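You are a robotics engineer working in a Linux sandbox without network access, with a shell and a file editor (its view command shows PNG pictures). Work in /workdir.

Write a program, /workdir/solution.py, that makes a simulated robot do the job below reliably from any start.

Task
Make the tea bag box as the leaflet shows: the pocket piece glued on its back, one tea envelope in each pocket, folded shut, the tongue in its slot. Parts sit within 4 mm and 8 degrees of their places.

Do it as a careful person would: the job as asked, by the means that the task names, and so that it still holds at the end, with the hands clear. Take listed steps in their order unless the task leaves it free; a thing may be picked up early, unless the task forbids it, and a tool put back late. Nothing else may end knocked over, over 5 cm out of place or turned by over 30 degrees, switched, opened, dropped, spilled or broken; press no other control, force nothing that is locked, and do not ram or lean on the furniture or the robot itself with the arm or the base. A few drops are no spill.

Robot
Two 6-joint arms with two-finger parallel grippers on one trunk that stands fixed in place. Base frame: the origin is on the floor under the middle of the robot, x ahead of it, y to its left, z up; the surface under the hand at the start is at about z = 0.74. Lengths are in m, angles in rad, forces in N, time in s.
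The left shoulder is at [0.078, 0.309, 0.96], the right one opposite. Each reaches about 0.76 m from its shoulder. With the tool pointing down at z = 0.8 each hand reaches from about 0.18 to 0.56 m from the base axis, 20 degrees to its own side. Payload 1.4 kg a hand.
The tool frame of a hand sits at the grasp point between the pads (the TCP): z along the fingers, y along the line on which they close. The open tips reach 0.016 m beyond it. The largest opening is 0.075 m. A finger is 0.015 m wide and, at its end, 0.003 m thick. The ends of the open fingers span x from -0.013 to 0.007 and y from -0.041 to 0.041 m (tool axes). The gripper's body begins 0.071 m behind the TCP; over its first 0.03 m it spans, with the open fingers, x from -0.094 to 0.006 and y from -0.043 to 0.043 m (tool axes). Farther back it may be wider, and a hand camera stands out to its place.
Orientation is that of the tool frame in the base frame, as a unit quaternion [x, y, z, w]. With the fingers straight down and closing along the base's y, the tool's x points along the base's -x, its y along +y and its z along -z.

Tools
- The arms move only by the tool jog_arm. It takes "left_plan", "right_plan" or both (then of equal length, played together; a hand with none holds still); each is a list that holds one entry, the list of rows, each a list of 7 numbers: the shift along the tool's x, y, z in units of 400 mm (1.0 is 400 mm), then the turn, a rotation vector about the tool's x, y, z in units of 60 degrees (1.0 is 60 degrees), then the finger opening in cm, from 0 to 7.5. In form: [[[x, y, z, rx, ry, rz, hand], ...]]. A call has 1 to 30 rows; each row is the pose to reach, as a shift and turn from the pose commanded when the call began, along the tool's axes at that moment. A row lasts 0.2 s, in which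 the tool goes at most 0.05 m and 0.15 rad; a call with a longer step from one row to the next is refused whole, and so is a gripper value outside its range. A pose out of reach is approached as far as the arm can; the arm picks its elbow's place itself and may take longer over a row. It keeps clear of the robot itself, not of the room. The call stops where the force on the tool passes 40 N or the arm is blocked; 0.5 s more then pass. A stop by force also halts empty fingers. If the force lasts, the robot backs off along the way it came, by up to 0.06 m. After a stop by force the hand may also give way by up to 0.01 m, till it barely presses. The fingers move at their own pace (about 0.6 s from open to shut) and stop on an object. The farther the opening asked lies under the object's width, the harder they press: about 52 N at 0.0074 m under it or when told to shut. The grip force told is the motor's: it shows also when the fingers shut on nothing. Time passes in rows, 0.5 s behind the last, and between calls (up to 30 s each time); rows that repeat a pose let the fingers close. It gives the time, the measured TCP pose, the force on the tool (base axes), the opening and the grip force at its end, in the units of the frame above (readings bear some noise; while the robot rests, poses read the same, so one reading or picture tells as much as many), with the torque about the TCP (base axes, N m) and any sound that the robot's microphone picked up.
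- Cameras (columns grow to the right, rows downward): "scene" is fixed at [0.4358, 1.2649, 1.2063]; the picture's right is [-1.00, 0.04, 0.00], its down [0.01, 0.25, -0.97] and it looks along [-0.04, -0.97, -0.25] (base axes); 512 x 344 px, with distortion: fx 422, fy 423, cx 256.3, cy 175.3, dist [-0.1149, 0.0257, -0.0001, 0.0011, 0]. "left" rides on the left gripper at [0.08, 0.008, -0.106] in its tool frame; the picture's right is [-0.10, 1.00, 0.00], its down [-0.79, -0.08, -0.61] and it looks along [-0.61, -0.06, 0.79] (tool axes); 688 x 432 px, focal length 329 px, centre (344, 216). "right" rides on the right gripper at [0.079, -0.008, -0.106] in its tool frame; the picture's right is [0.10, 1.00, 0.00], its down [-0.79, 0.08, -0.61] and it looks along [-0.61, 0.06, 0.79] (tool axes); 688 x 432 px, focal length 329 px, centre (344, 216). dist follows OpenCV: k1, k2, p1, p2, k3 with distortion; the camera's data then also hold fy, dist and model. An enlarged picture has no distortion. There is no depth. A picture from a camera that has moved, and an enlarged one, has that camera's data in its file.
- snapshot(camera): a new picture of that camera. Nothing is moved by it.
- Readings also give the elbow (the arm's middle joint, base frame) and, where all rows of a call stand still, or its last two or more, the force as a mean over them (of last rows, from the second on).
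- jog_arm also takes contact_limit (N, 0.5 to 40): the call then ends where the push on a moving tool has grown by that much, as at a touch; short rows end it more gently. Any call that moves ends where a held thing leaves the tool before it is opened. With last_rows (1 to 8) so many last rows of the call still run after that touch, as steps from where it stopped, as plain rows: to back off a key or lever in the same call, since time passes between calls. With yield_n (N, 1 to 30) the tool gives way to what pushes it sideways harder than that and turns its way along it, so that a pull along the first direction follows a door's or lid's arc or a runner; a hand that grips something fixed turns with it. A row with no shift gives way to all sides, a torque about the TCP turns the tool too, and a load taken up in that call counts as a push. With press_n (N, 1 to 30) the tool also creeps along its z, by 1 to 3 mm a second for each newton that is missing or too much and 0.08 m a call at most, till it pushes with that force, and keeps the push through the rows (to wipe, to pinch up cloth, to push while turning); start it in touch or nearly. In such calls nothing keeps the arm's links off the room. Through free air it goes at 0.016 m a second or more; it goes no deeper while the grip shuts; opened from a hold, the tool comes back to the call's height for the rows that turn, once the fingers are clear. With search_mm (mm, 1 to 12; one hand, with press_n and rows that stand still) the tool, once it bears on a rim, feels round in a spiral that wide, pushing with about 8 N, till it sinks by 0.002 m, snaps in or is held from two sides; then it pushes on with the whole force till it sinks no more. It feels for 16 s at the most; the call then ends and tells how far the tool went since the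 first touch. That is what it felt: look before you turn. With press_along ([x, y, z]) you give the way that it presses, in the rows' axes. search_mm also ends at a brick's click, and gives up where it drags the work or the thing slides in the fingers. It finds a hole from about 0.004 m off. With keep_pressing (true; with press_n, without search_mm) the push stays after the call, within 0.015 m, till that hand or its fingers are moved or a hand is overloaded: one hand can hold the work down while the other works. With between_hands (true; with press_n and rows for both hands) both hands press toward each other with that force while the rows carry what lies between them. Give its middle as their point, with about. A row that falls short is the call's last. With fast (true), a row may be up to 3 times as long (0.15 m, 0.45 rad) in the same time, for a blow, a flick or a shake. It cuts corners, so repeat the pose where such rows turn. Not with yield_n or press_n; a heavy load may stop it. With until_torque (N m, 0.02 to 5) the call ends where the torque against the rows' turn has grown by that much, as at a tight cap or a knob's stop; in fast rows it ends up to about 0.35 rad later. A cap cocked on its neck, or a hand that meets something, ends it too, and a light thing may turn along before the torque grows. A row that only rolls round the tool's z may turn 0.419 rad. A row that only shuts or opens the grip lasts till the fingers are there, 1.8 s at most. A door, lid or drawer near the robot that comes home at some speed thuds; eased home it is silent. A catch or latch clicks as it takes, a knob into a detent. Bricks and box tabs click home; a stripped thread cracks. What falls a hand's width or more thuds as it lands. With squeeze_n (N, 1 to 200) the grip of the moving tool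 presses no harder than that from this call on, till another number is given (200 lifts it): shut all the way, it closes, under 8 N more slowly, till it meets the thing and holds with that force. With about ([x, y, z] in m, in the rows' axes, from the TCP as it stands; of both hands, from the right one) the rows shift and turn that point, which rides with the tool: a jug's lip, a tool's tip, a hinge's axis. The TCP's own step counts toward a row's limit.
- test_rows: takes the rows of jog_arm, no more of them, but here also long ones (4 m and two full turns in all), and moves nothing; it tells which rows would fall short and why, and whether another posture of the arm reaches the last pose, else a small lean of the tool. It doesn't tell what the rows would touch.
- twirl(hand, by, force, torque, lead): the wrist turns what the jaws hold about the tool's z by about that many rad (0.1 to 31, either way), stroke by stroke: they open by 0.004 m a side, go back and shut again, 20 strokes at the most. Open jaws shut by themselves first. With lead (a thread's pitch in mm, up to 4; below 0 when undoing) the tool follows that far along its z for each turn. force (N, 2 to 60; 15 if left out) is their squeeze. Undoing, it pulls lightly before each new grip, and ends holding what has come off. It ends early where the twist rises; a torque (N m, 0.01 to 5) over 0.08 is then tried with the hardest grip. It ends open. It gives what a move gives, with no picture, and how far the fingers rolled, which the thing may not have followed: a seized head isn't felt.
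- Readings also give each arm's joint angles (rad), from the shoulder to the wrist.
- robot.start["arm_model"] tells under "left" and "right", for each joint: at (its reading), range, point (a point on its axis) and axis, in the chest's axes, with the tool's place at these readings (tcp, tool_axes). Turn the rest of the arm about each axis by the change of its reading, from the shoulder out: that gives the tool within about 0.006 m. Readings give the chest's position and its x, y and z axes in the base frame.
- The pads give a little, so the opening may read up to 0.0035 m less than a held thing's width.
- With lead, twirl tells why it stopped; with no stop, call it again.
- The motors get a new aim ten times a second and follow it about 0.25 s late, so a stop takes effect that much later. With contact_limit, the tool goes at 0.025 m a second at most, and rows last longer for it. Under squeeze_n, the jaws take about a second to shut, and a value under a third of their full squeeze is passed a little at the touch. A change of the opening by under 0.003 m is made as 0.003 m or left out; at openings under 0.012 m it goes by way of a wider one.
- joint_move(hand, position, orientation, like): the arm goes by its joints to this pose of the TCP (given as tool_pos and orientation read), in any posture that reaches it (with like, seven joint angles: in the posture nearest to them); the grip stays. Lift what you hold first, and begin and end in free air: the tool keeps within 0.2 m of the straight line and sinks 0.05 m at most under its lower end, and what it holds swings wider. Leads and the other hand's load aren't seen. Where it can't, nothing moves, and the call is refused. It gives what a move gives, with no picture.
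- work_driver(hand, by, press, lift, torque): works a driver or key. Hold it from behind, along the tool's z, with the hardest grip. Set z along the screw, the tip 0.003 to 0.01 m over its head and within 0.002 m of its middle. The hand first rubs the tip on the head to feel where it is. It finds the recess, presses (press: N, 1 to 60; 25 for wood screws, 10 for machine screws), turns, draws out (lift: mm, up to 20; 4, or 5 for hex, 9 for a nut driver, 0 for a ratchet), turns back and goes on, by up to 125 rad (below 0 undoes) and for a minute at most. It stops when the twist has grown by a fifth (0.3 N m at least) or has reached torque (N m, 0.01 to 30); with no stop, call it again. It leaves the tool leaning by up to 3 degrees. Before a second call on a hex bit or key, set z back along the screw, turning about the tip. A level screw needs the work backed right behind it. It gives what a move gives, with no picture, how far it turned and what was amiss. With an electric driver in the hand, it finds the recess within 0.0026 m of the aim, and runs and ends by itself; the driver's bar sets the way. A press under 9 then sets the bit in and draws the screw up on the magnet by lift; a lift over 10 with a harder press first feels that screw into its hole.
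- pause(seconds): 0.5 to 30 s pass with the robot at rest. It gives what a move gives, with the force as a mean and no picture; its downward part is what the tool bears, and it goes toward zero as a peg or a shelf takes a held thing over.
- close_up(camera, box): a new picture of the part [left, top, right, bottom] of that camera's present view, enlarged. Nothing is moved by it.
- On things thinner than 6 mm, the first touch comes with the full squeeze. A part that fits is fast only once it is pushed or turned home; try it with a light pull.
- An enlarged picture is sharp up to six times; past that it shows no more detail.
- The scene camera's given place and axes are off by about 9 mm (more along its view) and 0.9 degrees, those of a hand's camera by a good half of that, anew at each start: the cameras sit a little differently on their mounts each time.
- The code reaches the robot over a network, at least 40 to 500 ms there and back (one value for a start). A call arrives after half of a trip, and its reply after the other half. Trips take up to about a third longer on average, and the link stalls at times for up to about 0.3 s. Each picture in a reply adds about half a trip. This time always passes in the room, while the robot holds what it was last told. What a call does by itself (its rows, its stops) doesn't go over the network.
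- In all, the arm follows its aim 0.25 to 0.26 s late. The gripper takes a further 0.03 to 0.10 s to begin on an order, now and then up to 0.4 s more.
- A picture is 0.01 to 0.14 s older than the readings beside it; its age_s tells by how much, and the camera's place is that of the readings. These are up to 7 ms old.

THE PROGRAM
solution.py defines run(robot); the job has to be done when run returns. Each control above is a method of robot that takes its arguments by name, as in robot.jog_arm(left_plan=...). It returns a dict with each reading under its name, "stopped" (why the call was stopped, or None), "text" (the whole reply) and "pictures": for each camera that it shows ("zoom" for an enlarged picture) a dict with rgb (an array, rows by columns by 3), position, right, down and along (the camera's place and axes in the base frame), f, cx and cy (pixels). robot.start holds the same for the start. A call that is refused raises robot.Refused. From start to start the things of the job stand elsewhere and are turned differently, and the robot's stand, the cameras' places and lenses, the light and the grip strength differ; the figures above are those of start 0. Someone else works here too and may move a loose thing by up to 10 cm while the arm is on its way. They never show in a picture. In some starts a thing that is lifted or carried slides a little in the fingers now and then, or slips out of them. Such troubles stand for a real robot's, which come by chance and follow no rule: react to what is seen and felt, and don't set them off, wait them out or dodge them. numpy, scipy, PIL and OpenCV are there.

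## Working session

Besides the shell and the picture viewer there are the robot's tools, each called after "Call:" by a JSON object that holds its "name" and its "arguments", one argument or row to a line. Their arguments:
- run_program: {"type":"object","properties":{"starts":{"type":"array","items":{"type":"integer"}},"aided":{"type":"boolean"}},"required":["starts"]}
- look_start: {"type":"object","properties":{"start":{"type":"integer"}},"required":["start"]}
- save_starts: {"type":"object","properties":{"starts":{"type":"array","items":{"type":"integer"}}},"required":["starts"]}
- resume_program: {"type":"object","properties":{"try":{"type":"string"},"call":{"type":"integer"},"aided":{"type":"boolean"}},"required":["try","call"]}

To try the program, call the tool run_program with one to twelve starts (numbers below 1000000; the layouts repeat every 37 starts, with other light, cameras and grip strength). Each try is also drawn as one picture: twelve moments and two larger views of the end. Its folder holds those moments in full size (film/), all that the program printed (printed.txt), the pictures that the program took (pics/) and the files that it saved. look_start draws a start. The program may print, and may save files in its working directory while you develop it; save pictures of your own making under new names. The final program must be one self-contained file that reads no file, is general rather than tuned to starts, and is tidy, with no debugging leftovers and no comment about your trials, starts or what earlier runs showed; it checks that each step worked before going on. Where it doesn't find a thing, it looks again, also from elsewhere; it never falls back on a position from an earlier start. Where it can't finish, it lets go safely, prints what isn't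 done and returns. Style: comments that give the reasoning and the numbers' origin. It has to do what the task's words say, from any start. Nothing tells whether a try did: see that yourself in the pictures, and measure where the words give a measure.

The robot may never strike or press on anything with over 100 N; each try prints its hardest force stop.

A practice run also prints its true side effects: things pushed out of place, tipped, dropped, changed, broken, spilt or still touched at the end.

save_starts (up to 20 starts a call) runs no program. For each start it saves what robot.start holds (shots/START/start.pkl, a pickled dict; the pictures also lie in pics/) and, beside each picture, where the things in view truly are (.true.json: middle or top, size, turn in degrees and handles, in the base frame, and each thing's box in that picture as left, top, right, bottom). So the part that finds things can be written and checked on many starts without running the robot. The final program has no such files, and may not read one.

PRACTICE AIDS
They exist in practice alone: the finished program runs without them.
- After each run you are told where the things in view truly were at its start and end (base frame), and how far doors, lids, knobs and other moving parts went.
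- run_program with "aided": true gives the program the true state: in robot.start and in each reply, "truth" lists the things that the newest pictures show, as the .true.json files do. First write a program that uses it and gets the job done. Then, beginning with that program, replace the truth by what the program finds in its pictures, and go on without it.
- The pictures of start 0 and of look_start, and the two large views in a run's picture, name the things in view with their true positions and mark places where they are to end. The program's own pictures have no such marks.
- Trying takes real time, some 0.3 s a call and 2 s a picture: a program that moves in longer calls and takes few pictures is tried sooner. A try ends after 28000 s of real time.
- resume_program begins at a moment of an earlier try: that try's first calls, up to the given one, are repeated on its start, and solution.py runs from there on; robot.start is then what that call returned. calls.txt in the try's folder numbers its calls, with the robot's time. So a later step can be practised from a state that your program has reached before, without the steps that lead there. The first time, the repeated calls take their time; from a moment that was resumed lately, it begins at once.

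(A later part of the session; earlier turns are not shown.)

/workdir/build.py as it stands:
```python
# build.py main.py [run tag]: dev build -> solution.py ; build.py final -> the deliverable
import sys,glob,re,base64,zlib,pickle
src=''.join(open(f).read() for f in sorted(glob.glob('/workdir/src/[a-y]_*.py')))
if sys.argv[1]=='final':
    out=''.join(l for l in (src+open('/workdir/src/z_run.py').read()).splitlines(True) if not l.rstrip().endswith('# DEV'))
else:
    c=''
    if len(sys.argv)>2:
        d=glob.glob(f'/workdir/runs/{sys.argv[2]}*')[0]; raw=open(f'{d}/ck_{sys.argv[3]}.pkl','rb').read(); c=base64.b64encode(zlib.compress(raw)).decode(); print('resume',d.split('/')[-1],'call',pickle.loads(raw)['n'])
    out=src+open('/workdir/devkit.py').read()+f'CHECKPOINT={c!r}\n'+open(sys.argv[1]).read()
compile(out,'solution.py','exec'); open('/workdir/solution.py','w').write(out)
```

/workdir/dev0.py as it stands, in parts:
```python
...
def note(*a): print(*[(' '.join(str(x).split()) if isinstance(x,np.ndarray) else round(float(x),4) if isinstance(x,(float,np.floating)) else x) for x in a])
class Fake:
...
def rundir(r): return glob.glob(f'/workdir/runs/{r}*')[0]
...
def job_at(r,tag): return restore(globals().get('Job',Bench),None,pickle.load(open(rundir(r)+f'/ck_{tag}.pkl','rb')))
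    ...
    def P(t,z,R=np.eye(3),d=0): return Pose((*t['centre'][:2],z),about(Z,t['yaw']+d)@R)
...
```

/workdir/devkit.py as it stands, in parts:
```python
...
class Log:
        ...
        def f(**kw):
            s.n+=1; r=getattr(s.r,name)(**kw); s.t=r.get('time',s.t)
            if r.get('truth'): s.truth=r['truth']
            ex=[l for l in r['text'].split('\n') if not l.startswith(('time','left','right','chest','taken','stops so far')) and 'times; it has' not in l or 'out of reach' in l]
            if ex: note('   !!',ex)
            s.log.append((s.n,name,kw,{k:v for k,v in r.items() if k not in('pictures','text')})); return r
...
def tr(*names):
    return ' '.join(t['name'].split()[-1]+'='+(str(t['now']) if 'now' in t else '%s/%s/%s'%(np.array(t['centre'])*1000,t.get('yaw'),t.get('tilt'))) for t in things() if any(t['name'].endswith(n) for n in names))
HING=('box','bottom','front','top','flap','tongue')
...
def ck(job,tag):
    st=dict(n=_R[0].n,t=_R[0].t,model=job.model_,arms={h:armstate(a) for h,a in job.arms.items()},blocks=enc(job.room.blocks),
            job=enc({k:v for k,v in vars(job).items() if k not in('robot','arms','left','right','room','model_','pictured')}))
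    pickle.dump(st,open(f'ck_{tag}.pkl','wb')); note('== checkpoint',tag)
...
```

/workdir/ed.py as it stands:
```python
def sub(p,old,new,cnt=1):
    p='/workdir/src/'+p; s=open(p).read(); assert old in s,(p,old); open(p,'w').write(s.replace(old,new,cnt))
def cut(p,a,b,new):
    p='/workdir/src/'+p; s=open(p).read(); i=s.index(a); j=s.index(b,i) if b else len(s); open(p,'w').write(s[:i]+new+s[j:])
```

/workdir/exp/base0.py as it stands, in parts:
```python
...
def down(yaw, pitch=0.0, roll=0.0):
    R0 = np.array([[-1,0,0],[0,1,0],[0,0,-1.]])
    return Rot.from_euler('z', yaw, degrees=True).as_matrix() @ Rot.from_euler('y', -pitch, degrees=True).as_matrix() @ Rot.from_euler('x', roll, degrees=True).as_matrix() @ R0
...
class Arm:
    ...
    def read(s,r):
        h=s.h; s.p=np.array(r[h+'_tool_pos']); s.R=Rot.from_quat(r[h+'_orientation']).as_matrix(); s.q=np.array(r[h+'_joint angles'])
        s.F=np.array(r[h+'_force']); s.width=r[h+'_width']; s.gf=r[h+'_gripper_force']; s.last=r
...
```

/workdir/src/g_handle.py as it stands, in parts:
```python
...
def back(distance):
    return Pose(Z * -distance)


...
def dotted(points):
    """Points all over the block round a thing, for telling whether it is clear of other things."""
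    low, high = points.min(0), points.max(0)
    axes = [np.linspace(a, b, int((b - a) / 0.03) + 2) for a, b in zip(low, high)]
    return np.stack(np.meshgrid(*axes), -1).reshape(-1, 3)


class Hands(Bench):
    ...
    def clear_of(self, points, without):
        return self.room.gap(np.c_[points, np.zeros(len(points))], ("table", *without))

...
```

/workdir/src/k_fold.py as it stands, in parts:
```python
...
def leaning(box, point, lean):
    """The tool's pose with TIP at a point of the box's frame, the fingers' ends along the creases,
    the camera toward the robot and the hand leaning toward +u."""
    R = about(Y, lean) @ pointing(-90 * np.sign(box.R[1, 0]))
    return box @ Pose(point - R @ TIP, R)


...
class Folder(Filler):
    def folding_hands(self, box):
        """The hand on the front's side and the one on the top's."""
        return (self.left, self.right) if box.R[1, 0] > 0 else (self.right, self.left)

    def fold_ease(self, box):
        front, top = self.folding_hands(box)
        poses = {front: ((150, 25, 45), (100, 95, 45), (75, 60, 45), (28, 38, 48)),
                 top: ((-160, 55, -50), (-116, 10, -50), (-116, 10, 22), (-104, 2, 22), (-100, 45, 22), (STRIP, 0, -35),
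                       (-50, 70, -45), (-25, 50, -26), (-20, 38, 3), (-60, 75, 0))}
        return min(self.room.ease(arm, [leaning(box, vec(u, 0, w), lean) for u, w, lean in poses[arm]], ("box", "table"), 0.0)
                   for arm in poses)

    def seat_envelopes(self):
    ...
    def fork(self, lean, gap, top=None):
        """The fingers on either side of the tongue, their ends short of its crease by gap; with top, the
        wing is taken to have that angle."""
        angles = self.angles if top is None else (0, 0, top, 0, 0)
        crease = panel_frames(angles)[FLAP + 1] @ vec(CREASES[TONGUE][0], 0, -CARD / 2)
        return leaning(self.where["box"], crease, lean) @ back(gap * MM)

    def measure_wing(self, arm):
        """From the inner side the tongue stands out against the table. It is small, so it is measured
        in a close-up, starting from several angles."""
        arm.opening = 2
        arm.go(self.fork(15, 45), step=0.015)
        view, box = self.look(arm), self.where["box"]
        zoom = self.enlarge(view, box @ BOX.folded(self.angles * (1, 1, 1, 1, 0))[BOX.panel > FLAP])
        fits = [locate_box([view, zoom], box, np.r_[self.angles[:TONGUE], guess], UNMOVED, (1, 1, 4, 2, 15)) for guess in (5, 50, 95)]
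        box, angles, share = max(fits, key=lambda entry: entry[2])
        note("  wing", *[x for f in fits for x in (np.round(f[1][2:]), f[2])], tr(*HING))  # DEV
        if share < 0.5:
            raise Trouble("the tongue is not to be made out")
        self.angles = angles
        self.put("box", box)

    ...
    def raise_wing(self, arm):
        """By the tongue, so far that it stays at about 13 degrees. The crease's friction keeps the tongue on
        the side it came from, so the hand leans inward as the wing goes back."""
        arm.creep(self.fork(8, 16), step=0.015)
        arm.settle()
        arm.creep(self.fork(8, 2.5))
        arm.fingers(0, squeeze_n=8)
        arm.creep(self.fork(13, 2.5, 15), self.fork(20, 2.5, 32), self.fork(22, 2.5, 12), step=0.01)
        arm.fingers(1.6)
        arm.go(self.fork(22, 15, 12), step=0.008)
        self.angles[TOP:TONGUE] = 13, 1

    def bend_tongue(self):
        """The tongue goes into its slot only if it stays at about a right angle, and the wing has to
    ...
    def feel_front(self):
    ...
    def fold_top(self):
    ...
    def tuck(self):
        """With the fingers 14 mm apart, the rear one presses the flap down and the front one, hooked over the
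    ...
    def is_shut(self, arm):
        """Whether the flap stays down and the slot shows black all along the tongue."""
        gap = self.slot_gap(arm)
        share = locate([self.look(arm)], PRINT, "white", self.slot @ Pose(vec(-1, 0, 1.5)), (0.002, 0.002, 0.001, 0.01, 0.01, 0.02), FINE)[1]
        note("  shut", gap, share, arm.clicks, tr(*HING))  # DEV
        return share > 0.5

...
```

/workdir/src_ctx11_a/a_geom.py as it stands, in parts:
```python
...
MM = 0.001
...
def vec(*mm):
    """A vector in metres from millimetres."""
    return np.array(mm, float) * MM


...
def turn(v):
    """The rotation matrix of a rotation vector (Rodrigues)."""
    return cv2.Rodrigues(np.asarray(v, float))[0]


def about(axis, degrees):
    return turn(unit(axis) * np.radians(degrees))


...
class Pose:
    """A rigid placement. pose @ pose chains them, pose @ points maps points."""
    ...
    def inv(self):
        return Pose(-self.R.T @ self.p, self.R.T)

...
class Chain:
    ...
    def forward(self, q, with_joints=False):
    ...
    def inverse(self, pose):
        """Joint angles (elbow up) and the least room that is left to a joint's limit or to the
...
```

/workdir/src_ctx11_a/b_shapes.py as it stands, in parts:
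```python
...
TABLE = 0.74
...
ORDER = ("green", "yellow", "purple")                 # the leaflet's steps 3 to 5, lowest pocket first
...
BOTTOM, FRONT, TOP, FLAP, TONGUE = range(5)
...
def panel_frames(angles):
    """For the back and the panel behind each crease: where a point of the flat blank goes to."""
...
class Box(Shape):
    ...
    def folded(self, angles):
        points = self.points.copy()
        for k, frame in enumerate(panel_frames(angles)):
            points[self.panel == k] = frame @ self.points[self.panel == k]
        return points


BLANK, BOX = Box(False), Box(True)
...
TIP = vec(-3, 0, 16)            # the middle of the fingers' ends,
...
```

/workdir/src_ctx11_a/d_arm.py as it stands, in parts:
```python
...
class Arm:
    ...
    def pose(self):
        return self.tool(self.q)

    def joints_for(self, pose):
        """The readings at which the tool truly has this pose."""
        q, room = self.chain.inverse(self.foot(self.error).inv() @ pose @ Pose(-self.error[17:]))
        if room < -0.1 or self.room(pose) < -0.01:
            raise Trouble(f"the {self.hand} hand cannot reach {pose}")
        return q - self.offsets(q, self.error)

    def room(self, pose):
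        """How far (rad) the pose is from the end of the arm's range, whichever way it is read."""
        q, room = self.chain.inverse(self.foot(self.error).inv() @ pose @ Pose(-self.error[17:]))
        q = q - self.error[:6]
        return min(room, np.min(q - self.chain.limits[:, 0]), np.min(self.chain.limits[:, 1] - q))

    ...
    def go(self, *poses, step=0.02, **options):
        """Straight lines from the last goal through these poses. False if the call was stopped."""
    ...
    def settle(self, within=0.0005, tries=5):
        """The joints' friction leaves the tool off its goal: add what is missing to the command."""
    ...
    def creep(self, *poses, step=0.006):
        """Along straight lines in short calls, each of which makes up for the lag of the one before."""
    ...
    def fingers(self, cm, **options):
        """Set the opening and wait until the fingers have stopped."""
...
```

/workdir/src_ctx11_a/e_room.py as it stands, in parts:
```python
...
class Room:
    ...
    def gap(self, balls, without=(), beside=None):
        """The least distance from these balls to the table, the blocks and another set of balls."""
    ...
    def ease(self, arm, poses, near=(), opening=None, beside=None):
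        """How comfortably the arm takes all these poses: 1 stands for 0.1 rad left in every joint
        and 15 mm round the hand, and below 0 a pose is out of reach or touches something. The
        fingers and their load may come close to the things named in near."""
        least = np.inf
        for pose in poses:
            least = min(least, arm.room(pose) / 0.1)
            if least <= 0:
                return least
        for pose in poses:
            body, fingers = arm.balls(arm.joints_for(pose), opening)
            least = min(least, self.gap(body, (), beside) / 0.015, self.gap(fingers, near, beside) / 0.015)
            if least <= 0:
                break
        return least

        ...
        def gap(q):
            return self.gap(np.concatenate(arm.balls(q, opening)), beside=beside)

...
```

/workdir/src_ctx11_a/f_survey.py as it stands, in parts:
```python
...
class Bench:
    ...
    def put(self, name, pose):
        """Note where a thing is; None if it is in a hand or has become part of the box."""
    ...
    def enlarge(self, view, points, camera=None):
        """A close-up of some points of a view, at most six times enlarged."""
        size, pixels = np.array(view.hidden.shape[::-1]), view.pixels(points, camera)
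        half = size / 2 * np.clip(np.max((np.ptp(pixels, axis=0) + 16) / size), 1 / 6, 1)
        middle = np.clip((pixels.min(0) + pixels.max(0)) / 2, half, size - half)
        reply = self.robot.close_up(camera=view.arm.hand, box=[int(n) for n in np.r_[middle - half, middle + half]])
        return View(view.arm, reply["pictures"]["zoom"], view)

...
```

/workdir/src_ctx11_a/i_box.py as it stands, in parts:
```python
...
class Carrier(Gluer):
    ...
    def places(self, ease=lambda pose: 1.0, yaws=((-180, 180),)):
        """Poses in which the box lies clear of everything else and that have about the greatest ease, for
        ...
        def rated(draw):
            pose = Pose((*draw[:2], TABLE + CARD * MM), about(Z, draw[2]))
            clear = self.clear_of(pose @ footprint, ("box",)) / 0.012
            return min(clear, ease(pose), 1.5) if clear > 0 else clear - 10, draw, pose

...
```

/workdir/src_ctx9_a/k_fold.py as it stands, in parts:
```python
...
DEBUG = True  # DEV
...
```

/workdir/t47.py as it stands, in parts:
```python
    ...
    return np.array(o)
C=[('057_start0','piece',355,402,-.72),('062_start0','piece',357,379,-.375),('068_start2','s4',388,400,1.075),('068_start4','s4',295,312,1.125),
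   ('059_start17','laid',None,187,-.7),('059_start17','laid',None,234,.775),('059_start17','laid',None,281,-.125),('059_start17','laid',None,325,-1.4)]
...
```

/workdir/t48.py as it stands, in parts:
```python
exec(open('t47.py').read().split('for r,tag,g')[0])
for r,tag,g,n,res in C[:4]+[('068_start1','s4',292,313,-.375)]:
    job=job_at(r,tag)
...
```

```bash
cd /workdir && ls runs/070_start1/pics | tr '\n' ' ' | cut -c1-900; sed -n 1,60p dev0.py
```

```text
1013_left.json 1013_left.png 1014_zoom.json 1014_zoom.png 760_left.json 760_left.png 765_left.json 765_left.png 773_left.json 773_left.png 784_left.json 784_left.png 791_left.json 791_left.png 796_right.json 796_right.png 803_right.json 803_right.png 814_right.json 814_right.png 821_right.json 821_right.png 827_left.json 827_left.png 848_left.json 848_left.png 900_left.json 900_left.png 904_left.json 904_left.png 905_zoom.json 905_zoom.png 915_left.json 915_left.png 939_left.json 939_left.png 950_left.json 950_left.png 963_left.json 963_left.png 967_left.json 967_left.png 968_zoom.json 968_zoom.png 993_left.json 993_left.png 994_zoom.json 994_zoom.png 
# offline helpers
import pickle,json,glob,sys,os
OFFLINE=1
for f in sorted(glob.glob('/workdir/src/[a-y]_*.py')): exec(compile(open(f).read(),f,'exec'),globals())
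_cwd=os.getcwd(); os.chdir('/tmp'); exec(open('/workdir/devkit.py').read()); os.chdir(_cwd)
def note(*a): print(*[(' '.join(str(x).split()) if isinstance(x,np.ndarray) else round(float(x),4) if isinstance(x,(float,np.floating)) else x) for x in a])
class Fake:
    def __init__(s,st): s.start=st
def truth(s):
    T={}
    for f in glob.glob(f'/workdir/shots/{s}/pics/*.true.json'):
        d=json.load(open(f)); d=d['things'] if isinstance(d,dict) else d
        for t in d: T[t['name']+str(np.round(t['centre'][0],2)) if 'envelope' in t['name'] else t['name']]=t
    return T
def pic(f):
    c=json.load(open(f[:-4]+'.json')); c['rgb']=cv2.imread(f)[...,::-1].copy(); return c
def rundir(r): return glob.glob(f'/workdir/runs/{r}*')[0]
def views(r,only=None):
    "call number -> View, with the arm as it was then"
    d=rundir(r); lg=pickle.load(open(d+'/log.pkl','rb')); out={}
    files=sorted((f for f in glob.glob(d+'/pics/*.png') if f.endswith(('left.png','right.png','zoom.png')) and '/000_' not in f),key=lambda f:int(os.path.basename(f).split('_')[0]))
    poss=np.array([json.load(open(f[:-4]+'.json'))['position'] for f in files]); k=0; last=None
    for v in lg['views']:
        d=np.linalg.norm(poss-v['pos'],axis=1); d[:k]+=1e-6; k=int(np.argmin(d)); f=files[k]; k+=1
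        def make(v=v,f=f,whole=None):
            a=Arm.__new__(Arm); a.chain=Chain(lg['model'],v['hand']); vars(a).update(dec(v["arm"])); w=View(a,pic(f),whole); w.truth=v['truth']; w.file=f; return w
        if not v.get('zoom'): last=make
        if only and v['n'] not in only: continue
        out[v['n']]=make(whole=last() if v.get('zoom') else None)
    return out
def job_at(r,tag): return restore(globals().get('Job',Bench),None,pickle.load(open(rundir(r)+f'/ck_{tag}.pkl','rb')))
def draw(view,shape,points,img=None,col=(0,255,255)):
    img=view.rgb.copy() if img is None else img
    for p in view.outline(shape,points,view.camera)[2]: cv2.circle(img,tuple(np.round(p).astype(int)),0,col,-1)
    return img
def show(imgs,cols=2,scale=1):
    imgs=[cv2.resize(i,None,fx=scale,fy=scale,interpolation=cv2.INTER_AREA if scale<1 else cv2.INTER_CUBIC) for i in imgs]
    while len(imgs)%cols: imgs.append(imgs[0]*0)
    cv2.imwrite('/tmp/m.png',np.vstack([np.hstack(imgs[i:i+cols]) for i in range(0,len(imgs),cols)])[...,::-1])
def fake(s):
    "a job whose things are where they truly are at start s"
    st=pickle.load(open(f'/workdir/shots/{s}/start.pkl','rb')); T=truth(s); job=Job(Fake(st))
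    def P(t,z,R=np.eye(3),d=0): return Pose((*t['centre'][:2],z),about(Z,t['yaw']+d)@R)
    job.put('box',P(T['tea bag box'],.7415,d=-90))
    g=T['glue board']; G=P(g,.74,d=90); r=T['sachet board']; K=P(r,.74,d=90)
    job.put('piece',G@Pose(vec(-57.6+18,0,52.5),about(Z,180)@UPRIGHT)); job.put('bottle',Pose(G@vec(85,0,20)))
    for n,u in(('green',90),('purple',0),('yellow',-90)): job.put(n,K@Pose(vec(u,0,42),about(Z,180)@UPRIGHT))
    job.note_boards(); return job
```

```bash
cd /workdir && python3 -c "
import cv2,numpy as np
I=[cv2.resize(cv2.imread('runs/070_start1/pics/%s.png'%n),(516,324),interpolation=cv2.INTER_AREA) for n in ('904_left','905_zoom','967_left','968_zoom')]
cv2.imwrite('/tmp/m.png',np.vstack([np.hstack(I[:2]),np.hstack(I[2:])]))"
```

```text
(no output)
```

View /tmp/m.png

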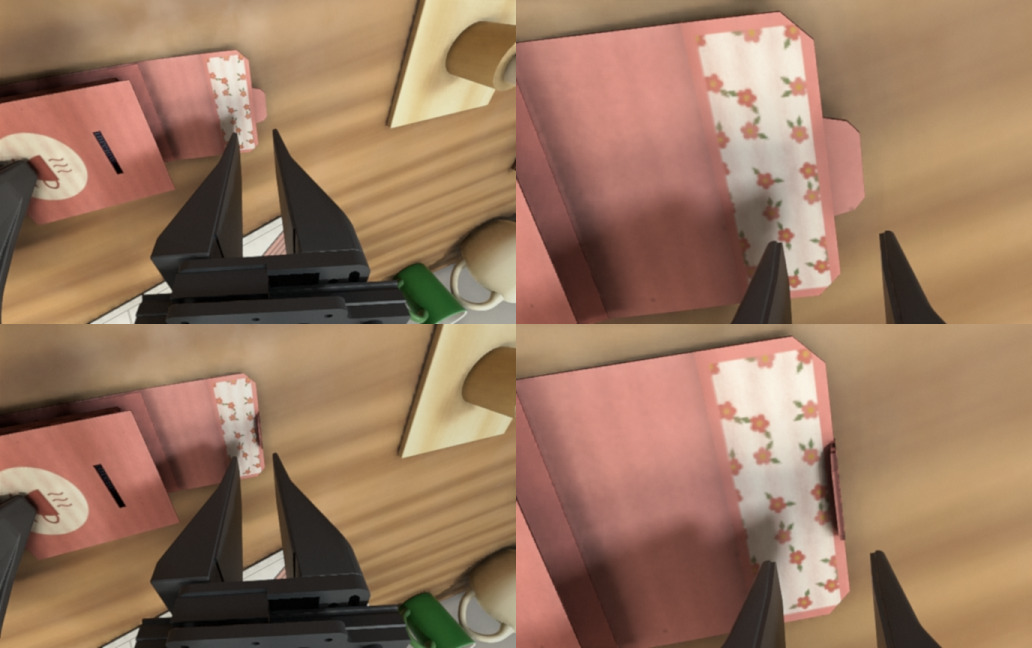

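```bash
cd /workdir && cat > /tmp/e.py <<'E'
exec(open('/workdir/ed.py').read())
sub('k_fold.py','''        zoom = self.enlarge(view, box @ BOX.folded(self.angles * (1, 1, 1, 1, 0))[BOX.panel > FLAP])
''','''        zoom = self.enlarge(view, box @ panel_frames(self.angles)[FLAP + 1] @ np.array([vec(-118, v, 0) for v in (-19, 19)]))
''')
sub('k_fold.py','''        arm.creep(self.fork(13, 2.5, 15), self.fork(20, 2.5, 32), self.fork(22, 2.5, 12), step=0.01)
        arm.fingers(1.6)
        arm.go(self.fork(22, 15, 12), step=0.008)
''','''        arm.creep(self.fork(13, 2.5, 15), self.fork(20, 2.5, 36), self.fork(20, 2.5, 18), step=0.01)
        arm.fingers(1.6)
        arm.go(self.fork(20, 15, 18), step=0.008)
''')
E
python3 /tmp/e.py; cat > m4.py <<'E'
def main(job):
    job.bend_tongue()
    ck(job,"bent")
    holder, arm = job.folding_hands(job.where["box"])
    job.feel_front()
    job.fold_top()
    ck(job, "over")
    job.tuck()
    job.is_shut(arm)
    holder.go(holder.goal @ back(0.07), step=0.006)
    job.is_shut(arm)
E
python3 build.py m4.py 070_start1 front
```

```text
resume 070_start1 call 837
```

Call:
{"name": "resume_program", "arguments": {
  "try": "070_start1",
  "call": 837,
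  "aided": true
}}

```text
start 1: the program ran to its end; ended at 1719 s after 265 calls; force stops 0; side effects: none; picture: runs/071_start1/film.png
truly, at the start (base frame, m): tea bag box middle [0.417, 0.046, 0.741], turned -130.0 degrees; pleated pocket piece middle [0.331, 0.342, 0.792], turned -99.0 degrees; tea envelope middle [0.473, -0.244, 0.782], turned -95.0 degrees; tea envelope middle [0.294, -0.227, 0.782], turned -95.0 degrees; tea envelope middle [0.384, -0.235, 0.782], turned -95.0 degrees; tea bag box front middle [0.319, 0.129, 0.741], turned to 0.0 degrees (shut 90.0, open 0.0); tea bag box bottom middle [0.367, 0.088, 0.741], turned to 0.0 degrees (shut 90.0, open 0.0); sachet board middle [0.384, -0.235, 0.753], turned -95.0 degrees; craft glue middle [0.472, 0.319, 0.814], turned -99.0 degrees; tea bag box top middle [0.467, 0.003, 0.741], turned to 0.0 degrees (shut 90.0, open 0.0); glue board middle [0.388, 0.333, 0.765], turned -99.0 degrees; tea bag box flap middle [0.493, -0.019, 0.741], turned to 0.0 degrees (shut 90.0, open 0.0); tea bag box tongue middle [0.508, -0.032, 0.741], turned to 0.0 degrees (shut 90.0, open 0.0)
truly, at the end (base frame, m): tea bag box middle [0.428, 0.009, 0.741], turned -8.0 degrees; pleated pocket piece middle [0.428, 0.009, 0.759], turned -8.0 degrees; tea envelope middle [0.425, 0.0, 0.763], turned -8.0 degrees; tea bag box flap middle [0.433, 0.041, 0.78], turned to 94.8 degrees (shut 90.0, open 0.0); tea bag box tongue middle [0.43, 0.023, 0.776], turned to 45.9 degrees (shut 90.0, open 0.0); tea bag box front middle [0.428, 0.008, 0.778], turned to 89.2 degrees (shut 90.0, open 0.0); tea bag box top middle [0.435, 0.055, 0.761], turned to 87.4 degrees (shut 90.0, open 0.0);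 tea bag box bottom middle [0.421, -0.036, 0.76], turned to 91.6 degrees (shut 90.0, open 0.0); sachet board middle [0.384, -0.23, 0.753], turned -95.0 degrees; leaflet middle [0.724, -0.022, 0.873], turned -78.0 degrees; craft glue middle [0.473, 0.32, 0.814], turned -99.0 degrees; glue board middle [0.388, 0.333, 0.765], turned -99.0 degrees
truly, parts that move: tea bag box front turns from 90 (shut) to 0 (open) degrees: 0 at the start, 0 to 89.3 on the way, 89.2 at the end; tea bag box bottom turns from 90 (shut) to 0 (open) degrees: 0 at the start, 0 to 91.7 on the way, 91.6 at the end; tea bag box top turns from 90 (shut) to 0 (open) degrees: 0 at the start, 0 to 91.4 on the way, 87.4 at the end; tea bag box flap turns from 90 (shut) to 0 (open) degrees: 0 at the start, -1.4 to 99.5 on the way, 94.8 at the end; tea bag box tongue turns from 90 (shut) to 0 (open) degrees: 0 at the start, 0 to 171.5 on the way, 45.9 at the end
```

```bash
cd /workdir && ./o 071 250 | sed 's/box=[^ ]* *[^ ]* *[^ ]* *[^ ]*\/[^ ]* //' | grep -v "profile\|  slot " | tail -32
```

```text
/workdir/runs/071_start1
#842 t1364   wing [12. 5. 10.] 0.6392 [12. 4. 10.] 0.6302 [ 11. 2. 101.] 0.4591 front=89.1 tongue=0.2 flap=1.2 top=12.1
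#848 t1375   creases 0.8689 ([429.2  10.5 740.8] mm, [  0.2  -0.2 -99. ] deg) [91.06 89.39 11.77 1.18 6.48] tongue=0.2 bottom=91.6 front=89.2 flap=1.2 top=12.1
#901 t1447   wing [ 4. -0. 71.] 0.4855 [ 5. -0. 65.] 0.7175 [ 5. 1. 115.] 0.4054 front=89.2 tongue=64.3 flap=-0.4 top=5.2
#911 t1462   creases 0.9225 ([429.4  12.2 740.8] mm, [ -0.   -0.3 -98.9] deg) [91.11 89.42 5.06 0.4 65.26] tongue=64.3 bottom=91.6 flap=-0.3 front=89.2 top=5.2
#964 t1531   wing [5. 0. 4.] 0.2953 [ 5. -3. 103.] 0.953 [ 5. -4. 103.] 0.953 front=89.2 tongue=100.7 flap=-0.6 top=5.2
#985 t1561   wing [13. 1. 5.] 0.3254 [12. 5. 93.] 0.9315 [12. 6. 95.] 0.9379 front=89.2 tongue=90.7 flap=1.2 top=12.7
#985 t1561 == checkpoint bent
#997 t1579   front at [-11.79 0.17 -0.86] [ 1.7 -1.3 5.4]
#1002 t1587   creases 0.8717 ([428.3  13.9 740.6] mm, [ -0.   -0.4 -99.1] deg) [90.38 90.02 12.19 2.98 95.25] bottom=91.6 front=89.2 tongue=90.7 flap=1.1 top=12.7
#1025 t1620 == checkpoint over
#1049 t1648   tuck -15 9 [-15.14 10.08 11.29] gap 1.4 tongue=85.5 flap=68.7 bottom=91.5 front=89.2 top=85.5 [-3.8 3.2 1.1]
#1055 t1656   tuck -15.3444 6.5 [-17.43 10.03 5.96] gap 2.5 tongue=63.0 flap=89.9 bottom=91.6 front=89.2 top=79.7 [ 1.4 -1.2 1.6]
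#1061 t1662   tuck -16.9262 4 [-17.14 10.14 2.67] gap 0.0 tongue=17.3 flap=99.5 bottom=91.6 front=89.2 top=79.3 [ 2.4 -2. 2.9]
#1064 t1668    !! ['heard: click']
#1068 t1671   tuck -12 3.7 [-11.59 12.51 3.33] gap 0.0 tongue=45.9 flap=94.3 front=89.2 bottom=91.6 top=85.2 [ 2.1 -1.5 2.6]
#1075 t1680   tuck -10 3.2 [-9.55 11.25 2.67] gap 0.0 tongue=45.9 flap=94.5 front=89.2 bottom=91.6 top=86.6 [ 0.1 -0.2 1.3]
#1080 t1686   tuck -9 2.5 [-9.09 11.17 2.58] gap 0.0 tongue=45.9 flap=94.5 front=89.2 bottom=91.6 top=86.6 [-3. 2.6 1.1]
#1095 t1707   shut 0.0 0.8455 1 bottom=91.6 front=89.2 tongue=45.9 flap=94.8 top=87.4
#1102 t1717   shut 0.0 0.8468 1 flap=94.8 tongue=45.9 front=89.2 top=87.4 bottom=91.6
#1102 t1717 end cpu 4.8151
```

```bash
cd /workdir && cat > t50.py <<'E'
# t50.py RUN tag hand n0 n1 : per call joint command/reading, tip in slot frame
exec(open('dev0.py').read())
run,tag,hand,n0,n1=sys.argv[1:6]; n0,n1=int(n0),int(n1)
job=job_at(run,tag); a=job.arms[hand]; cmd=a.chain.forward(a.command); L=pickle.load(open(rundir(run)+'/log.pkl','rb'))['log']
nck=pickle.load(open(rundir(run)+f'/ck_{tag}.pkl','rb'))['n']; np.set_printoptions(precision=1,suppress=True,linewidth=200); q0=None
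for n,name,kw,r in L:
    if n<=nck: continue
    if name=='jog_arm' and hand+'_plan' in kw:
        row=np.array(kw[hand+'_plan'][0][-1]); cmd=cmd@Pose(row[:3]*.4,turn(row[3:6]*np.radians(60)))
    if n0<=n<=n1 and name in('jog_arm','pause'):
        a.note(r); qc=a.chain.inverse(cmd)[0]; q0=a.q if q0 is None else q0
        print(n,name[0],'dq',(a.q-q0)*1000,'lag',(qc-a.q)*1000,'tip',(job.slot.inv()@a.pose@TIP-about(Y,3)@vec(7,0,0))/MM); q0=a.q
E
python3 t50.py 071 over left 1036 1060
```

```text
1036 j dq [0. 0. 0. 0. 0. 0.] lag [ 0.7  3.4  3.   2.9 10.1  8.1] tip [-9.6 12.1 11.6]
1037 j dq [  9.   19.1 -39.2  35.1  28.4   8.9] lag [ 2.5 -0.2 10.1 -1.6 13.4 10.5] tip [-10.1  12.2  11.3]
1038 j dq [ 14.   19.7 -38.6  32.   38.1  16.1] lag [ 0.7 -5.3 18.2 -5.4  9.2  6.3] tip [-9.6 12.1 10.2]
1039 j dq [ 10.4  11.3 -25.2  23.9  33.2   9.2] lag [ 1.4 -2.2 13.  -1.   7.1  6.1] tip [-10.4  11.9  10.1]
1040 j dq [ 10.   15.1 -30.8  25.1  26.7   7.2] lag [ 2.9  2.   5.1  7.2 11.   8.6] tip [-10.2  11.9   9.9]
1041 j dq [ 11.7  22.6 -43.7  39.5  33.3   9.1] lag [ 3.4  3.1  2.7  6.5 10.9 11. ] tip [-10.7  11.    9.5]
1042 j dq [ 13.1  26.  -52.1  41.1  37.6  17. ] lag [2.4 2.7 5.3 4.  5.6 6.7] tip [-10.5  11.3   9.6]
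1043 j dq [  5.7  17.8 -33.5  27.5  23.3   4. ] lag [ 0.5 -2.3 15.6 -2.   3.7  5.4] tip [-12.   11.4   9.4]
1044 j dq [ 1.3  3.9  2.8  2.7 15.4  1.6] lag [ 2.1  4.5 -6.1 14.5  9.9  6.7] tip [-14.8  10.4   7. ]
1045 j dq [ 1.8  0.5 -0.6  3.3  5.1  0. ] lag [  0.7   7.7 -18.8  21.9   8.1   6.7] tip [-15.2   9.7   7. ]
1046 j dq [ -0.2   5.  -27.3  25.    0.7  -0.1] lag [-0.1  6.  -4.4  5.   6.5  6.8] tip [-15.1  10.3  11.5]
1047 p dq [ 0.2  0.5 -0.6  0.1 -0.   0.2] lag [-0.3  5.5 -3.8  4.9  6.5  6.6] tip [-15.1  10.3  11.4]
1050 j dq [-1.4  4.   0.6 -3.6  1.7  0.7] lag [ 0.1  3.4  5.9 -6.2  4.   3.6] tip [-15.9  10.8   9.3]
1051 j dq [ -0.6  -1.3  10.9 -10.6  -1.7  -0.7] lag [  0.5   2.4   7.6 -10.4   3.    1.9] tip [-16.   10.6   7.2]
1052 j dq [ 0.1  0.8  1.5 -0.2  3.4  0.2] lag [  0.7   0.5   9.9 -16.6  -1.8  -0.2] tip [-16.7  10.4   6.5]
1053 p dq [-0.2 -0.2  1.5 -1.4  0.  -0.2] lag [  0.9   0.7   8.4 -15.2  -1.8  -0. ] tip [-16.8  10.4   6.2]
1056 j dq [-0.2  6.3 -6.5  1.8 -1.  -0.2] lag [ -0.7  -6.7  25.2 -29.7  -3.3  -2.4] tip [-16.7  10.6   4.8]
1057 j dq [ -0.5  -8.2  20.3 -17.6  -1.3  -0.7] lag [ -1.3  -5.2  19.  -24.4  -5.2  -4.5] tip [-16.7  10.7   3.5]
1058 j dq [ -2.7  -7.7  16.1 -13.5  -4.   -8.9] lag [  0.8   2.4   0.7 -10.9  -3.4   2.1] tip [-17.5  11.2   3.1]
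1059 p dq [ 0.   0.1  0.2 -0.3  0.   0. ] lag [  0.8   2.3   0.5 -10.5  -3.4   2.1] tip [-17.5  11.2   3. ]
```

```bash
cd /workdir && sed -i "s/print(n,name\[0\],'dq',(a.q-q0)\*1000,'lag',(qc-a.q)\*1000,/J=np.array(r[hand+'_joint angles'])[[0,1,3,4,5,6]]; print(n,name[0],'J',(J*1000).astype(int),'q-J',np.round((a.q-J)*1000).astype(int),'lag',np.round((qc-J)*1000).astype(int),/" t50.py && python3 t50.py 071 over left 1040 1060; python3 t50.py 067 over right 960 975 2>&1 | tail -3
```

```text
1040 j J [ 557 1065  920 1127 1518  464] q-J [ 0  3 -7  4  0  1] lag [ 2  5 -1 11 11 10] tip [-10.2  11.9   9.9]
1041 j J [ 567 1089  871 1169 1552  473] q-J [ 1  2 -1  1  0  1] lag [ 5  5  1  8 11 12] tip [-10.7  11.    9.5]
1042 j J [ 581 1115  820 1211 1592  490] q-J [ 0  2 -2  0 -3  1] lag [3 4 3 4 3 8] tip [-10.5  11.3   9.6]
1043 j J [ 586 1134  785 1239 1613  496] q-J [ 1  0 -1  0  0 -1] lag [ 2 -2 15 -2  3  5] tip [-12.   11.4   9.4]
1044 j J [ 588 1136  791 1241 1628  497] q-J [ 0  2 -4  1  0  0] lag [  2   7 -10  15  10   7] tip [-14.8  10.4   7. ]
1045 j J [ 590 1136  791 1243 1634  497] q-J [ 0  3 -5  2 -1  0] lag [  1  10 -24  24   7   7] tip [-15.2   9.7   7. ]
1046 j J [ 590 1140  766 1265 1634  497] q-J [ 0  4 -7  5  0  0] lag [  0  10 -11  10   6   7] tip [-15.1  10.3  11.5]
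1047 p J [ 590 1140  766 1265 1634  497] q-J [ 0  4 -8  5  0  0] lag [  0  10 -11  10   6   7] tip [-15.1  10.3  11.4]
1050 j J [ 588 1147  764 1264 1634  497] q-J [ 1  1 -5  2  2  1] lag [ 1  5  1 -4  6  4] tip [-15.9  10.8   9.3]
1051 j J [ 588 1148  768 1258 1634  496] q-J [ 0 -1  2 -2  0  1] lag [  1   1  10 -13   3   3] tip [-16.   10.6   7.2]
1052 j J [ 588 1147  773 1255 1635  496] q-J [ 0  1 -2  1  2  1] lag [  1   1   8 -16   0   1] tip [-16.7  10.4   6.5]
1053 p J [ 588 1147  773 1255 1637  496] q-J [ 0  1  0 -1  0  1] lag [  1   1   8 -16  -2   1] tip [-16.8  10.4   6.2]
1056 j J [ 586 1152  771 1253 1635  496] q-J [ 2  2 -5  3  1  1] lag [  1  -5  21 -27  -2  -2] tip [-16.7  10.6   4.8]
1057 j J [ 586 1143  792 1234 1635  496] q-J [ 1  3 -5  4  0  0] lag [  0  -3  14 -20  -5  -4] tip [-16.7  10.7   3.5]
1058 j J [ 585 1136  805 1225 1632  487] q-J [ 0  2 -2  0 -1  0] lag [  0   4  -1 -11  -4   2] tip [-17.5  11.2   3.1]
1059 p J [ 585 1136  805 1225 1632  487] q-J [ 0  2 -2  0 -1  0] lag [  0   4  -1 -11  -4   2] tip [-17.5  11.2   3. ]
    job=job_at(run,tag); a=job.arms[hand]; cmd=a.chain.forward(a.command); L=pickle.load(open(rundir(run)+'/log.pkl','rb'))['log']
  File "<string>", line 31, in job_at
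FileNotFoundError: [Errno 2] No such file or directory: '/workdir/runs/067_start0/ck_over.pkl'
```

```bash
cd /workdir && cat > t51.py <<'E'
exec(open('dev0.py').read())
for run in ('068_start1','068_start2','068_start4'):
    job=job_at(run,'s3'); job.glued=True; job.angles=np.array([26,0,12,1,0.])
    for n in ('piece',)+ORDER: job.put(n,None)
    fp=dotted(BOX.folded(job.angles)); rng=np.random.default_rng(0)
    for lo,hi in((55,125),(-125,-55)):
        out=[]
        for x in (.28,.31,.34,.37,.40,.43,.46):
            best=(-9,0,0)
            for y,yaw in rng.uniform((job.middle-.12,lo),(job.middle+.12,hi),(250,2)):
                p=Pose((x,y,TABLE+.0015),about(Z,yaw)); c=job.clear_of(p@fp,('box',))/.012
                if c>best[0] and c>0:
                    e=min(c,job.fold_ease(p))
                    if e>best[0]: best=(e,y,yaw,job.folding_hands(p)[1].joints_for(leaning(p,vec(-20,0,38),3))[2])
            out.append('%.2f:%.1f(%.2f)'%(x,best[0],best[-1]))
        print(run,lo,*out)
E
python3 t51.py
```

```text
068_start1 55 0.28:0.8(1.10) 0.31:2.0(1.20) 0.34:2.0(1.09) 0.37:2.0(0.95) 0.40:0.9(0.75) 0.43:0.3(0.95) 0.46:0.3(0.67)
068_start1 -125 0.28:0.8(2.10) 0.31:1.7(1.77) 0.34:1.8(1.60) 0.37:1.9(1.47) 0.40:1.3(1.21) 0.43:1.0(0.83) 0.46:0.4(0.61)
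068_start2 55 0.28:0.6(1.55) 0.31:1.3(1.37) 0.34:1.4(1.19) 0.37:1.1(1.03) 0.40:0.8(0.79) 0.43:0.0(1.24) 0.46:-0.1(0.88)Traceback (most recent call last):
  File "/workdir/t51.py", line 14, in <module>
    if e>best[0]: best=(e,y,yaw,job.folding_hands(p)[1].joints_for(leaning(p,vec(-20,0,38),3))[2])
                                ~~~~~~~~~~~~~~~~~~~~~~~~~~~~~~~~~~^^^^^^^^^^^^^^^^^^^^^^^^^^^^
  File "/workdir/src/d_arm.py", line 75, in joints_for
    raise Trouble(f"the {self.hand} hand cannot reach {pose}")
Trouble: the left hand cannot reach ([400.6 -48.1 795.5] mm, [ 16.8 178.9   4.7] deg)
```

```bash
cd /workdir && cat > /tmp/a.py <<'E'
exec(open('dev0.py').read())
job=job_at('068_start1','s8'); print({k:(np.round(p.p[:2]*1000),np.round(h*1000)) for k,(p,h) in job.room.blocks.items()}); print(job.angles,job.where['box'],job.middle,[len(a.load) for a in job.arms.values()])
import time; t=time.time(); P=job.places(job.fold_ease,[(55,125),(-125,-55)]); print(time.time()-t,len(P),P[:3])
E
python3 /tmp/a.py; sed -n '/DONE put the purple/,/checkpoint s8/p' runs/068_start1/out.txt | cut -c1-160 | grep -v "sight\|ease"
```

```text
{'plate': (array([-70.,   0.]), array([230., 450.,  85.])), 'left side': (array([600., 632.]), array([400., 168.,  50.])), 'leaflet': (array([755., -21.]), array([150., 250., 150.])), 'holder': (array([473., 318.]), array([22., 22., 25.])), 'glue board': (array([389., 333.]), array([150.,  60.,   4.])), 'rack': (array([ 381., -236.]), array([150.,  60.,   4.])), 'bars -90': (array([ 292., -228.]), array([10., 36., 13.])), 'bars 0': (array([ 381., -236.]), array([10., 36., 13.])), 'bars 90': (array([ 471., -244.]), array([10., 36., 13.])), 'far side': (array([808.,  50.]), array([192., 750., 100.])), 'bottle': (array([469., 321.]), array([15., 15.,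 38.])), 'box': (array([367.,  68.]), array([141.,  40.,  29.]))}
[25.85  1.1  11.51  4.97 -1.68] ([372.6  50.6 742.5] mm, [  0.   -0.2 108.1] deg) 0.04884537168348296 [0, 0]
  places 1.0363
8.025368452072144 4 [([428.    7.1 741.5] mm, [ -0.   -0.  -99.2] deg), ([436.    0.8 741.5] mm, [ -0.   -0.  -96.8] deg), ([440.    3.  741.5] mm, [ -0.   -0.  -97.6] deg)]
#658 t1058 DONE put the purple envelope in box=[332.  37. 741.]/155.0/0 piece=[332.  37. 759.]/155.0/0 envelope=[322.  15. 746.]/155.0/2 envelope=[322.  17. 753
#658 t1058 == checkpoint s7
#658 t1058   places 1.5
#658 t1058   places 1.0
#658 t1058   box [('left', 5)] ([372.5  51.9 741.5] mm, [  0.    0.  107.7] deg)
#685 t1110   shut on box 0.0675 10.1 [-0.4 -0.5 1.6]
#690 t1117   held box 0.9127 ([-15.1  -0.4  21.7] mm, [-178.8   -0.2  -20.1] deg) [ 2.89 -0.38 3.9 ] [0.1 2.24 0.18]
#693 t1125   tipped box=[365.  73. 781.]/-162.0/58 envelope=[365.  81. 775.]/-162.0/58 envelope=[362.  88. 780.]/-162.0/58 envelope=[359.  95. 785.]/-162.0/58 b
#700 t1139 DONE slide the envelopes home box=[374.  49. 741.]/-161.0/0 piece=[374.  49. 759.]/-161.0/0 envelope=[373.  58. 745.]/-161.0/0 envelope=[373.  58. 75
#700 t1139 == checkpoint s8
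```

```bash
cd /workdir && cat > /tmp/e.py <<'E'
exec(open('/workdir/ed.py').read())
sub('e_room.py','''        fingers and their load may come close to the things named in near."""''','''        fingers and their load may come close to the things named in near. If the box is among them, it is
        left out altogether, so that places to which it is yet to be taken can be rated."""''')
sub('e_room.py','self.gap(body, (), beside) / 0.015','self.gap(body, {"box"} & set(near), beside) / 0.015')
sub('k_fold.py','''(-116, 10, 22), (-104, 2, 22), (-100, 45, 22)''','''(-116, 10, 25), (-104, 2, 22), (-100, 45, 22)''')
sub('k_fold.py','''        return min(self.room.ease(arm, [leaning(box, vec(u, 0, w), lean) for u, w, lean in poses[arm]], ("box", "table"), 0.0)
                   for arm in poses)
''','''        # The more the elbow is stretched, the more the joints' friction makes the hand jerk up and down.
        elbow = top.chain.inverse(leaning(box, vec(-20, 0, 38), 3))[0][2]
        return min(1.5 * elbow - 0.15, *(self.room.ease(
            arm, [leaning(box, vec(u, 0, w), lean) for u, w, lean in poses[arm]], ("box", "table"), 0.0) for arm in poses))
''')
sub('k_fold.py','''self.fork(20, 2.5, 36), self.fork(20, 2.5, 18), step=0.01)
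        arm.fingers(1.6)
        arm.go(self.fork(20, 15, 18), step=0.008)''','''self.fork(22, 2.5, 38), self.fork(25, 2.5, 15), step=0.01)
        arm.fingers(1.6)
        arm.go(self.fork(25, 15, 15), step=0.008)''')
E
python3 /tmp/e.py; cat > m5.py <<'E'
def main(job):
    global DEBUG; DEBUG=True
    job.bend_tongue()
    ck(job,"bent")
    arm = job.folding_hands(job.where["box"])[1]
    def st(tag): job.robot.snapshot(camera=arm.hand); note(tag, tr(*HING))
    for lean in (-5,-15,-25,-35):
        l0=job.angles[TOP:].sum()-90
        arm.creep(job.fork(min(l0,20), 16), step=0.015); arm.settle(); arm.creep(job.fork(min(l0,20), 2.5)); arm.fingers(0, squeeze_n=8)
        arm.creep(job.fork(lean, 2.5), step=0.02); st("forced")
        arm.fingers(2); arm.go(job.fork(lean,20),step=.008); job.measure_wing(arm)
E
python3 build.py m5.py 070_start1 front
```

```text
resume 070_start1 call 837
```

Call:
{"name": "resume_program", "arguments": {
  "try": "070_start1",
  "call": 837,
  "aided": true
}}

```text
start 1: the program ran to its end; ended at 1693 s after 241 calls; force stops 0; side effects: cozy front is still touched; picture: runs/072_start1/film.png
truly, at the start (base frame, m): tea bag box middle [0.417, 0.046, 0.741], turned -130.0 degrees; pleated pocket piece middle [0.331, 0.342, 0.792], turned -99.0 degrees; tea envelope middle [0.473, -0.244, 0.782], turned -95.0 degrees; tea envelope middle [0.294, -0.227, 0.782], turned -95.0 degrees; tea envelope middle [0.384, -0.235, 0.782], turned -95.0 degrees; tea bag box front middle [0.319, 0.129, 0.741], turned to 0.0 degrees (shut 90.0, open 0.0); tea bag box bottom middle [0.367, 0.088, 0.741], turned to 0.0 degrees (shut 90.0, open 0.0); sachet board middle [0.384, -0.235, 0.753], turned -95.0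 degrees; craft glue middle [0.472, 0.319, 0.814], turned -99.0 degrees; tea bag box top middle [0.467, 0.003, 0.741], turned to 0.0 degrees (shut 90.0, open 0.0); glue board middle [0.388, 0.333, 0.765], turned -99.0 degrees; tea bag box flap middle [0.493, -0.019, 0.741], turned to 0.0 degrees (shut 90.0, open 0.0); tea bag box tongue middle [0.508, -0.032, 0.741], turned to 0.0 degrees (shut 90.0, open 0.0)
truly, at the end (base frame, m): tea bag box middle [0.431, 0.015, 0.741], turned -9.0 degrees; pleated pocket piece middle [0.431, 0.015, 0.759], turned -9.0 degrees; tea envelope middle [0.427, 0.006, 0.745], turned -9.0 degrees; tea envelope middle [0.427, 0.007, 0.754], turned -9.0 degrees; tea envelope middle [0.428, 0.007, 0.763], turned -9.0 degrees; tea bag box bottom middle [0.424, -0.031, 0.76], turned to 89.0 degrees (shut 90.0, open 0.0); tea bag box front middle [0.431, 0.013, 0.778], turned to 91.7 degrees (shut 90.0, open 0.0); tea bag box tongue middle [0.449, 0.128, 0.76], turned to 72.5 degrees (shut 90.0, open 0.0); tea bag box flap middle [0.447, 0.113, 0.753], turned to -0.4 degrees (shut 90.0, open 0.0); tea bag box top middle [0.441, 0.08, 0.745], turned to 12.7 degrees (shut 90.0, open 0.0); craft glue middle [0.473, 0.32, 0.814], turned -99.0 degrees; sachet board middle [0.384, -0.23, 0.753], turned -95.0 degrees; glue board middle [0.388, 0.333, 0.765], turned -99.0 degrees; leaflet middle [0.724, -0.022, 0.873], turned -78.0 degrees
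truly, parts that move: tea bag box front turns from 90 (shut) to 0 (open) degrees: 0 at the start, 0 to 91.7 on the way, 91.7 at the end; tea bag box bottom turns from 90 (shut) to 0 (open) degrees: 0 at the start, 0 to 91.7 on the way, 89 at the end; tea bag box top turns from 90 (shut) to 0 (open) degrees: 0 at the start, 0 to 35 on the way, 12.7 at the end; tea bag box flap turns from 90 (shut) to 0 (open) degrees: 0 at the start, -0.9 to 5.1 on the way, -0.4 at the end; tea bag box tongue turns from 90 (shut) to 0 (open) degrees: 0 at the start, 0 to 169 on the way, 72.5 at the end
```

```bash
cd /workdir && ./o 072 250 | sed 's/box=[^ ]* *[^ ]* *[^ ]* *[^ ]*\/[^ ]* //; s/ bottom=[^ ]*//; s/ front=[^ ]*//' | grep -v "profile\|  slot \|creases" | tail -32
```

```text
/workdir/runs/072_start1
#842 t1364   wing [12. 5. 10.] 0.6598 [12. 4. 10.] 0.6443 [ 11. 2. 101.] 0.4596 tongue=0.2 flap=1.2 top=12.1
#880 t1417 6.072 tongue=88.7 flap=-0.1 top=-0.0 [-1.1 0.6 4.8] [2.61 0.26 1.82]
#891 t1432 over flap=-0.5 tongue=83.3 top=0.9 [-3.1 1.3 0.6] [12.37 0.89 5.03]
#906 t1450 pressed flap=0.0 tongue=83.3 top=-0.0 [0.4 0.2 7.2] [10.93 -0.03 0.21]
#912 t1459   wing [ 4. -1. 72.] 0.4971 [ 5. -0. 67.] 0.7225 [ 5. -0. 91.] 0.4178 tongue=65.9 flap=-0.6 top=5.6
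#946 t1505 6.0722 tongue=86.4 flap=-0.0 top=-0.0 [-0.2 1.9 6.3] [2.51 0.19 1.82]
#953 t1515 over flap=-0.2 tongue=137.2 top=0.9 [-2.1 1.4 1.2] [11.53 -0.37 4.5 ]
#965 t1529 pressed flap=-0.0 tongue=169.0 top=-0.0 [ 3.5 -0.8 7.5] [12.89 0.03 1.12]
#971 t1537   wing [5. 1. 4.] 0.2969 [ 5. -1. 100.] 0.9205 [ 5. -1. 100.] 0.9262 tongue=97.8 flap=-0.6 top=5.2
#996 t1573   wing [12. 2. 4.] 0.318 [11. -1. 98.] 0.9172 [ 11. 6. 126.] 0.9375 tongue=97.8 flap=0.9 top=12.0
#996 t1573 == checkpoint bent
#1011 t1595 forced tongue=72.7 flap=0.1 top=12.0
#1018 t1604   wing [12. 8. 10.] 0.3141 [11. 7. 73.] 0.8462 [11. 4. 87.] 0.4303 tongue=78.5 flap=0.1 top=12.1
#1028 t1620 forced tongue=64.7 flap=-0.4 top=10.9
#1035 t1629   wing [10. 8. 9.] 0.3247 [10. 7. 73.] 0.8302 [10. 7. 73.] 0.8313 tongue=78.5 flap=-0.4 top=10.9
#1051 t1652 forced tongue=52.3 flap=-0.4 top=13.1
#1057 t1660   wing [12. 7. 19.] 0.3073 [11. 5. 75.] 0.805 [12. 6. 93.] 0.3946 tongue=78.0 flap=-0.4 top=13.1
#1072 t1683 forced tongue=42.7 flap=-0.4 top=12.7
#1078 t1691   wing [12. 6. 68.] 0.8182 [11. 2. 73.] 0.791 [12. 2. 75.] 0.4268 tongue=72.5 flap=-0.4 top=12.7
#1078 t1691 end cpu 4.5348
```

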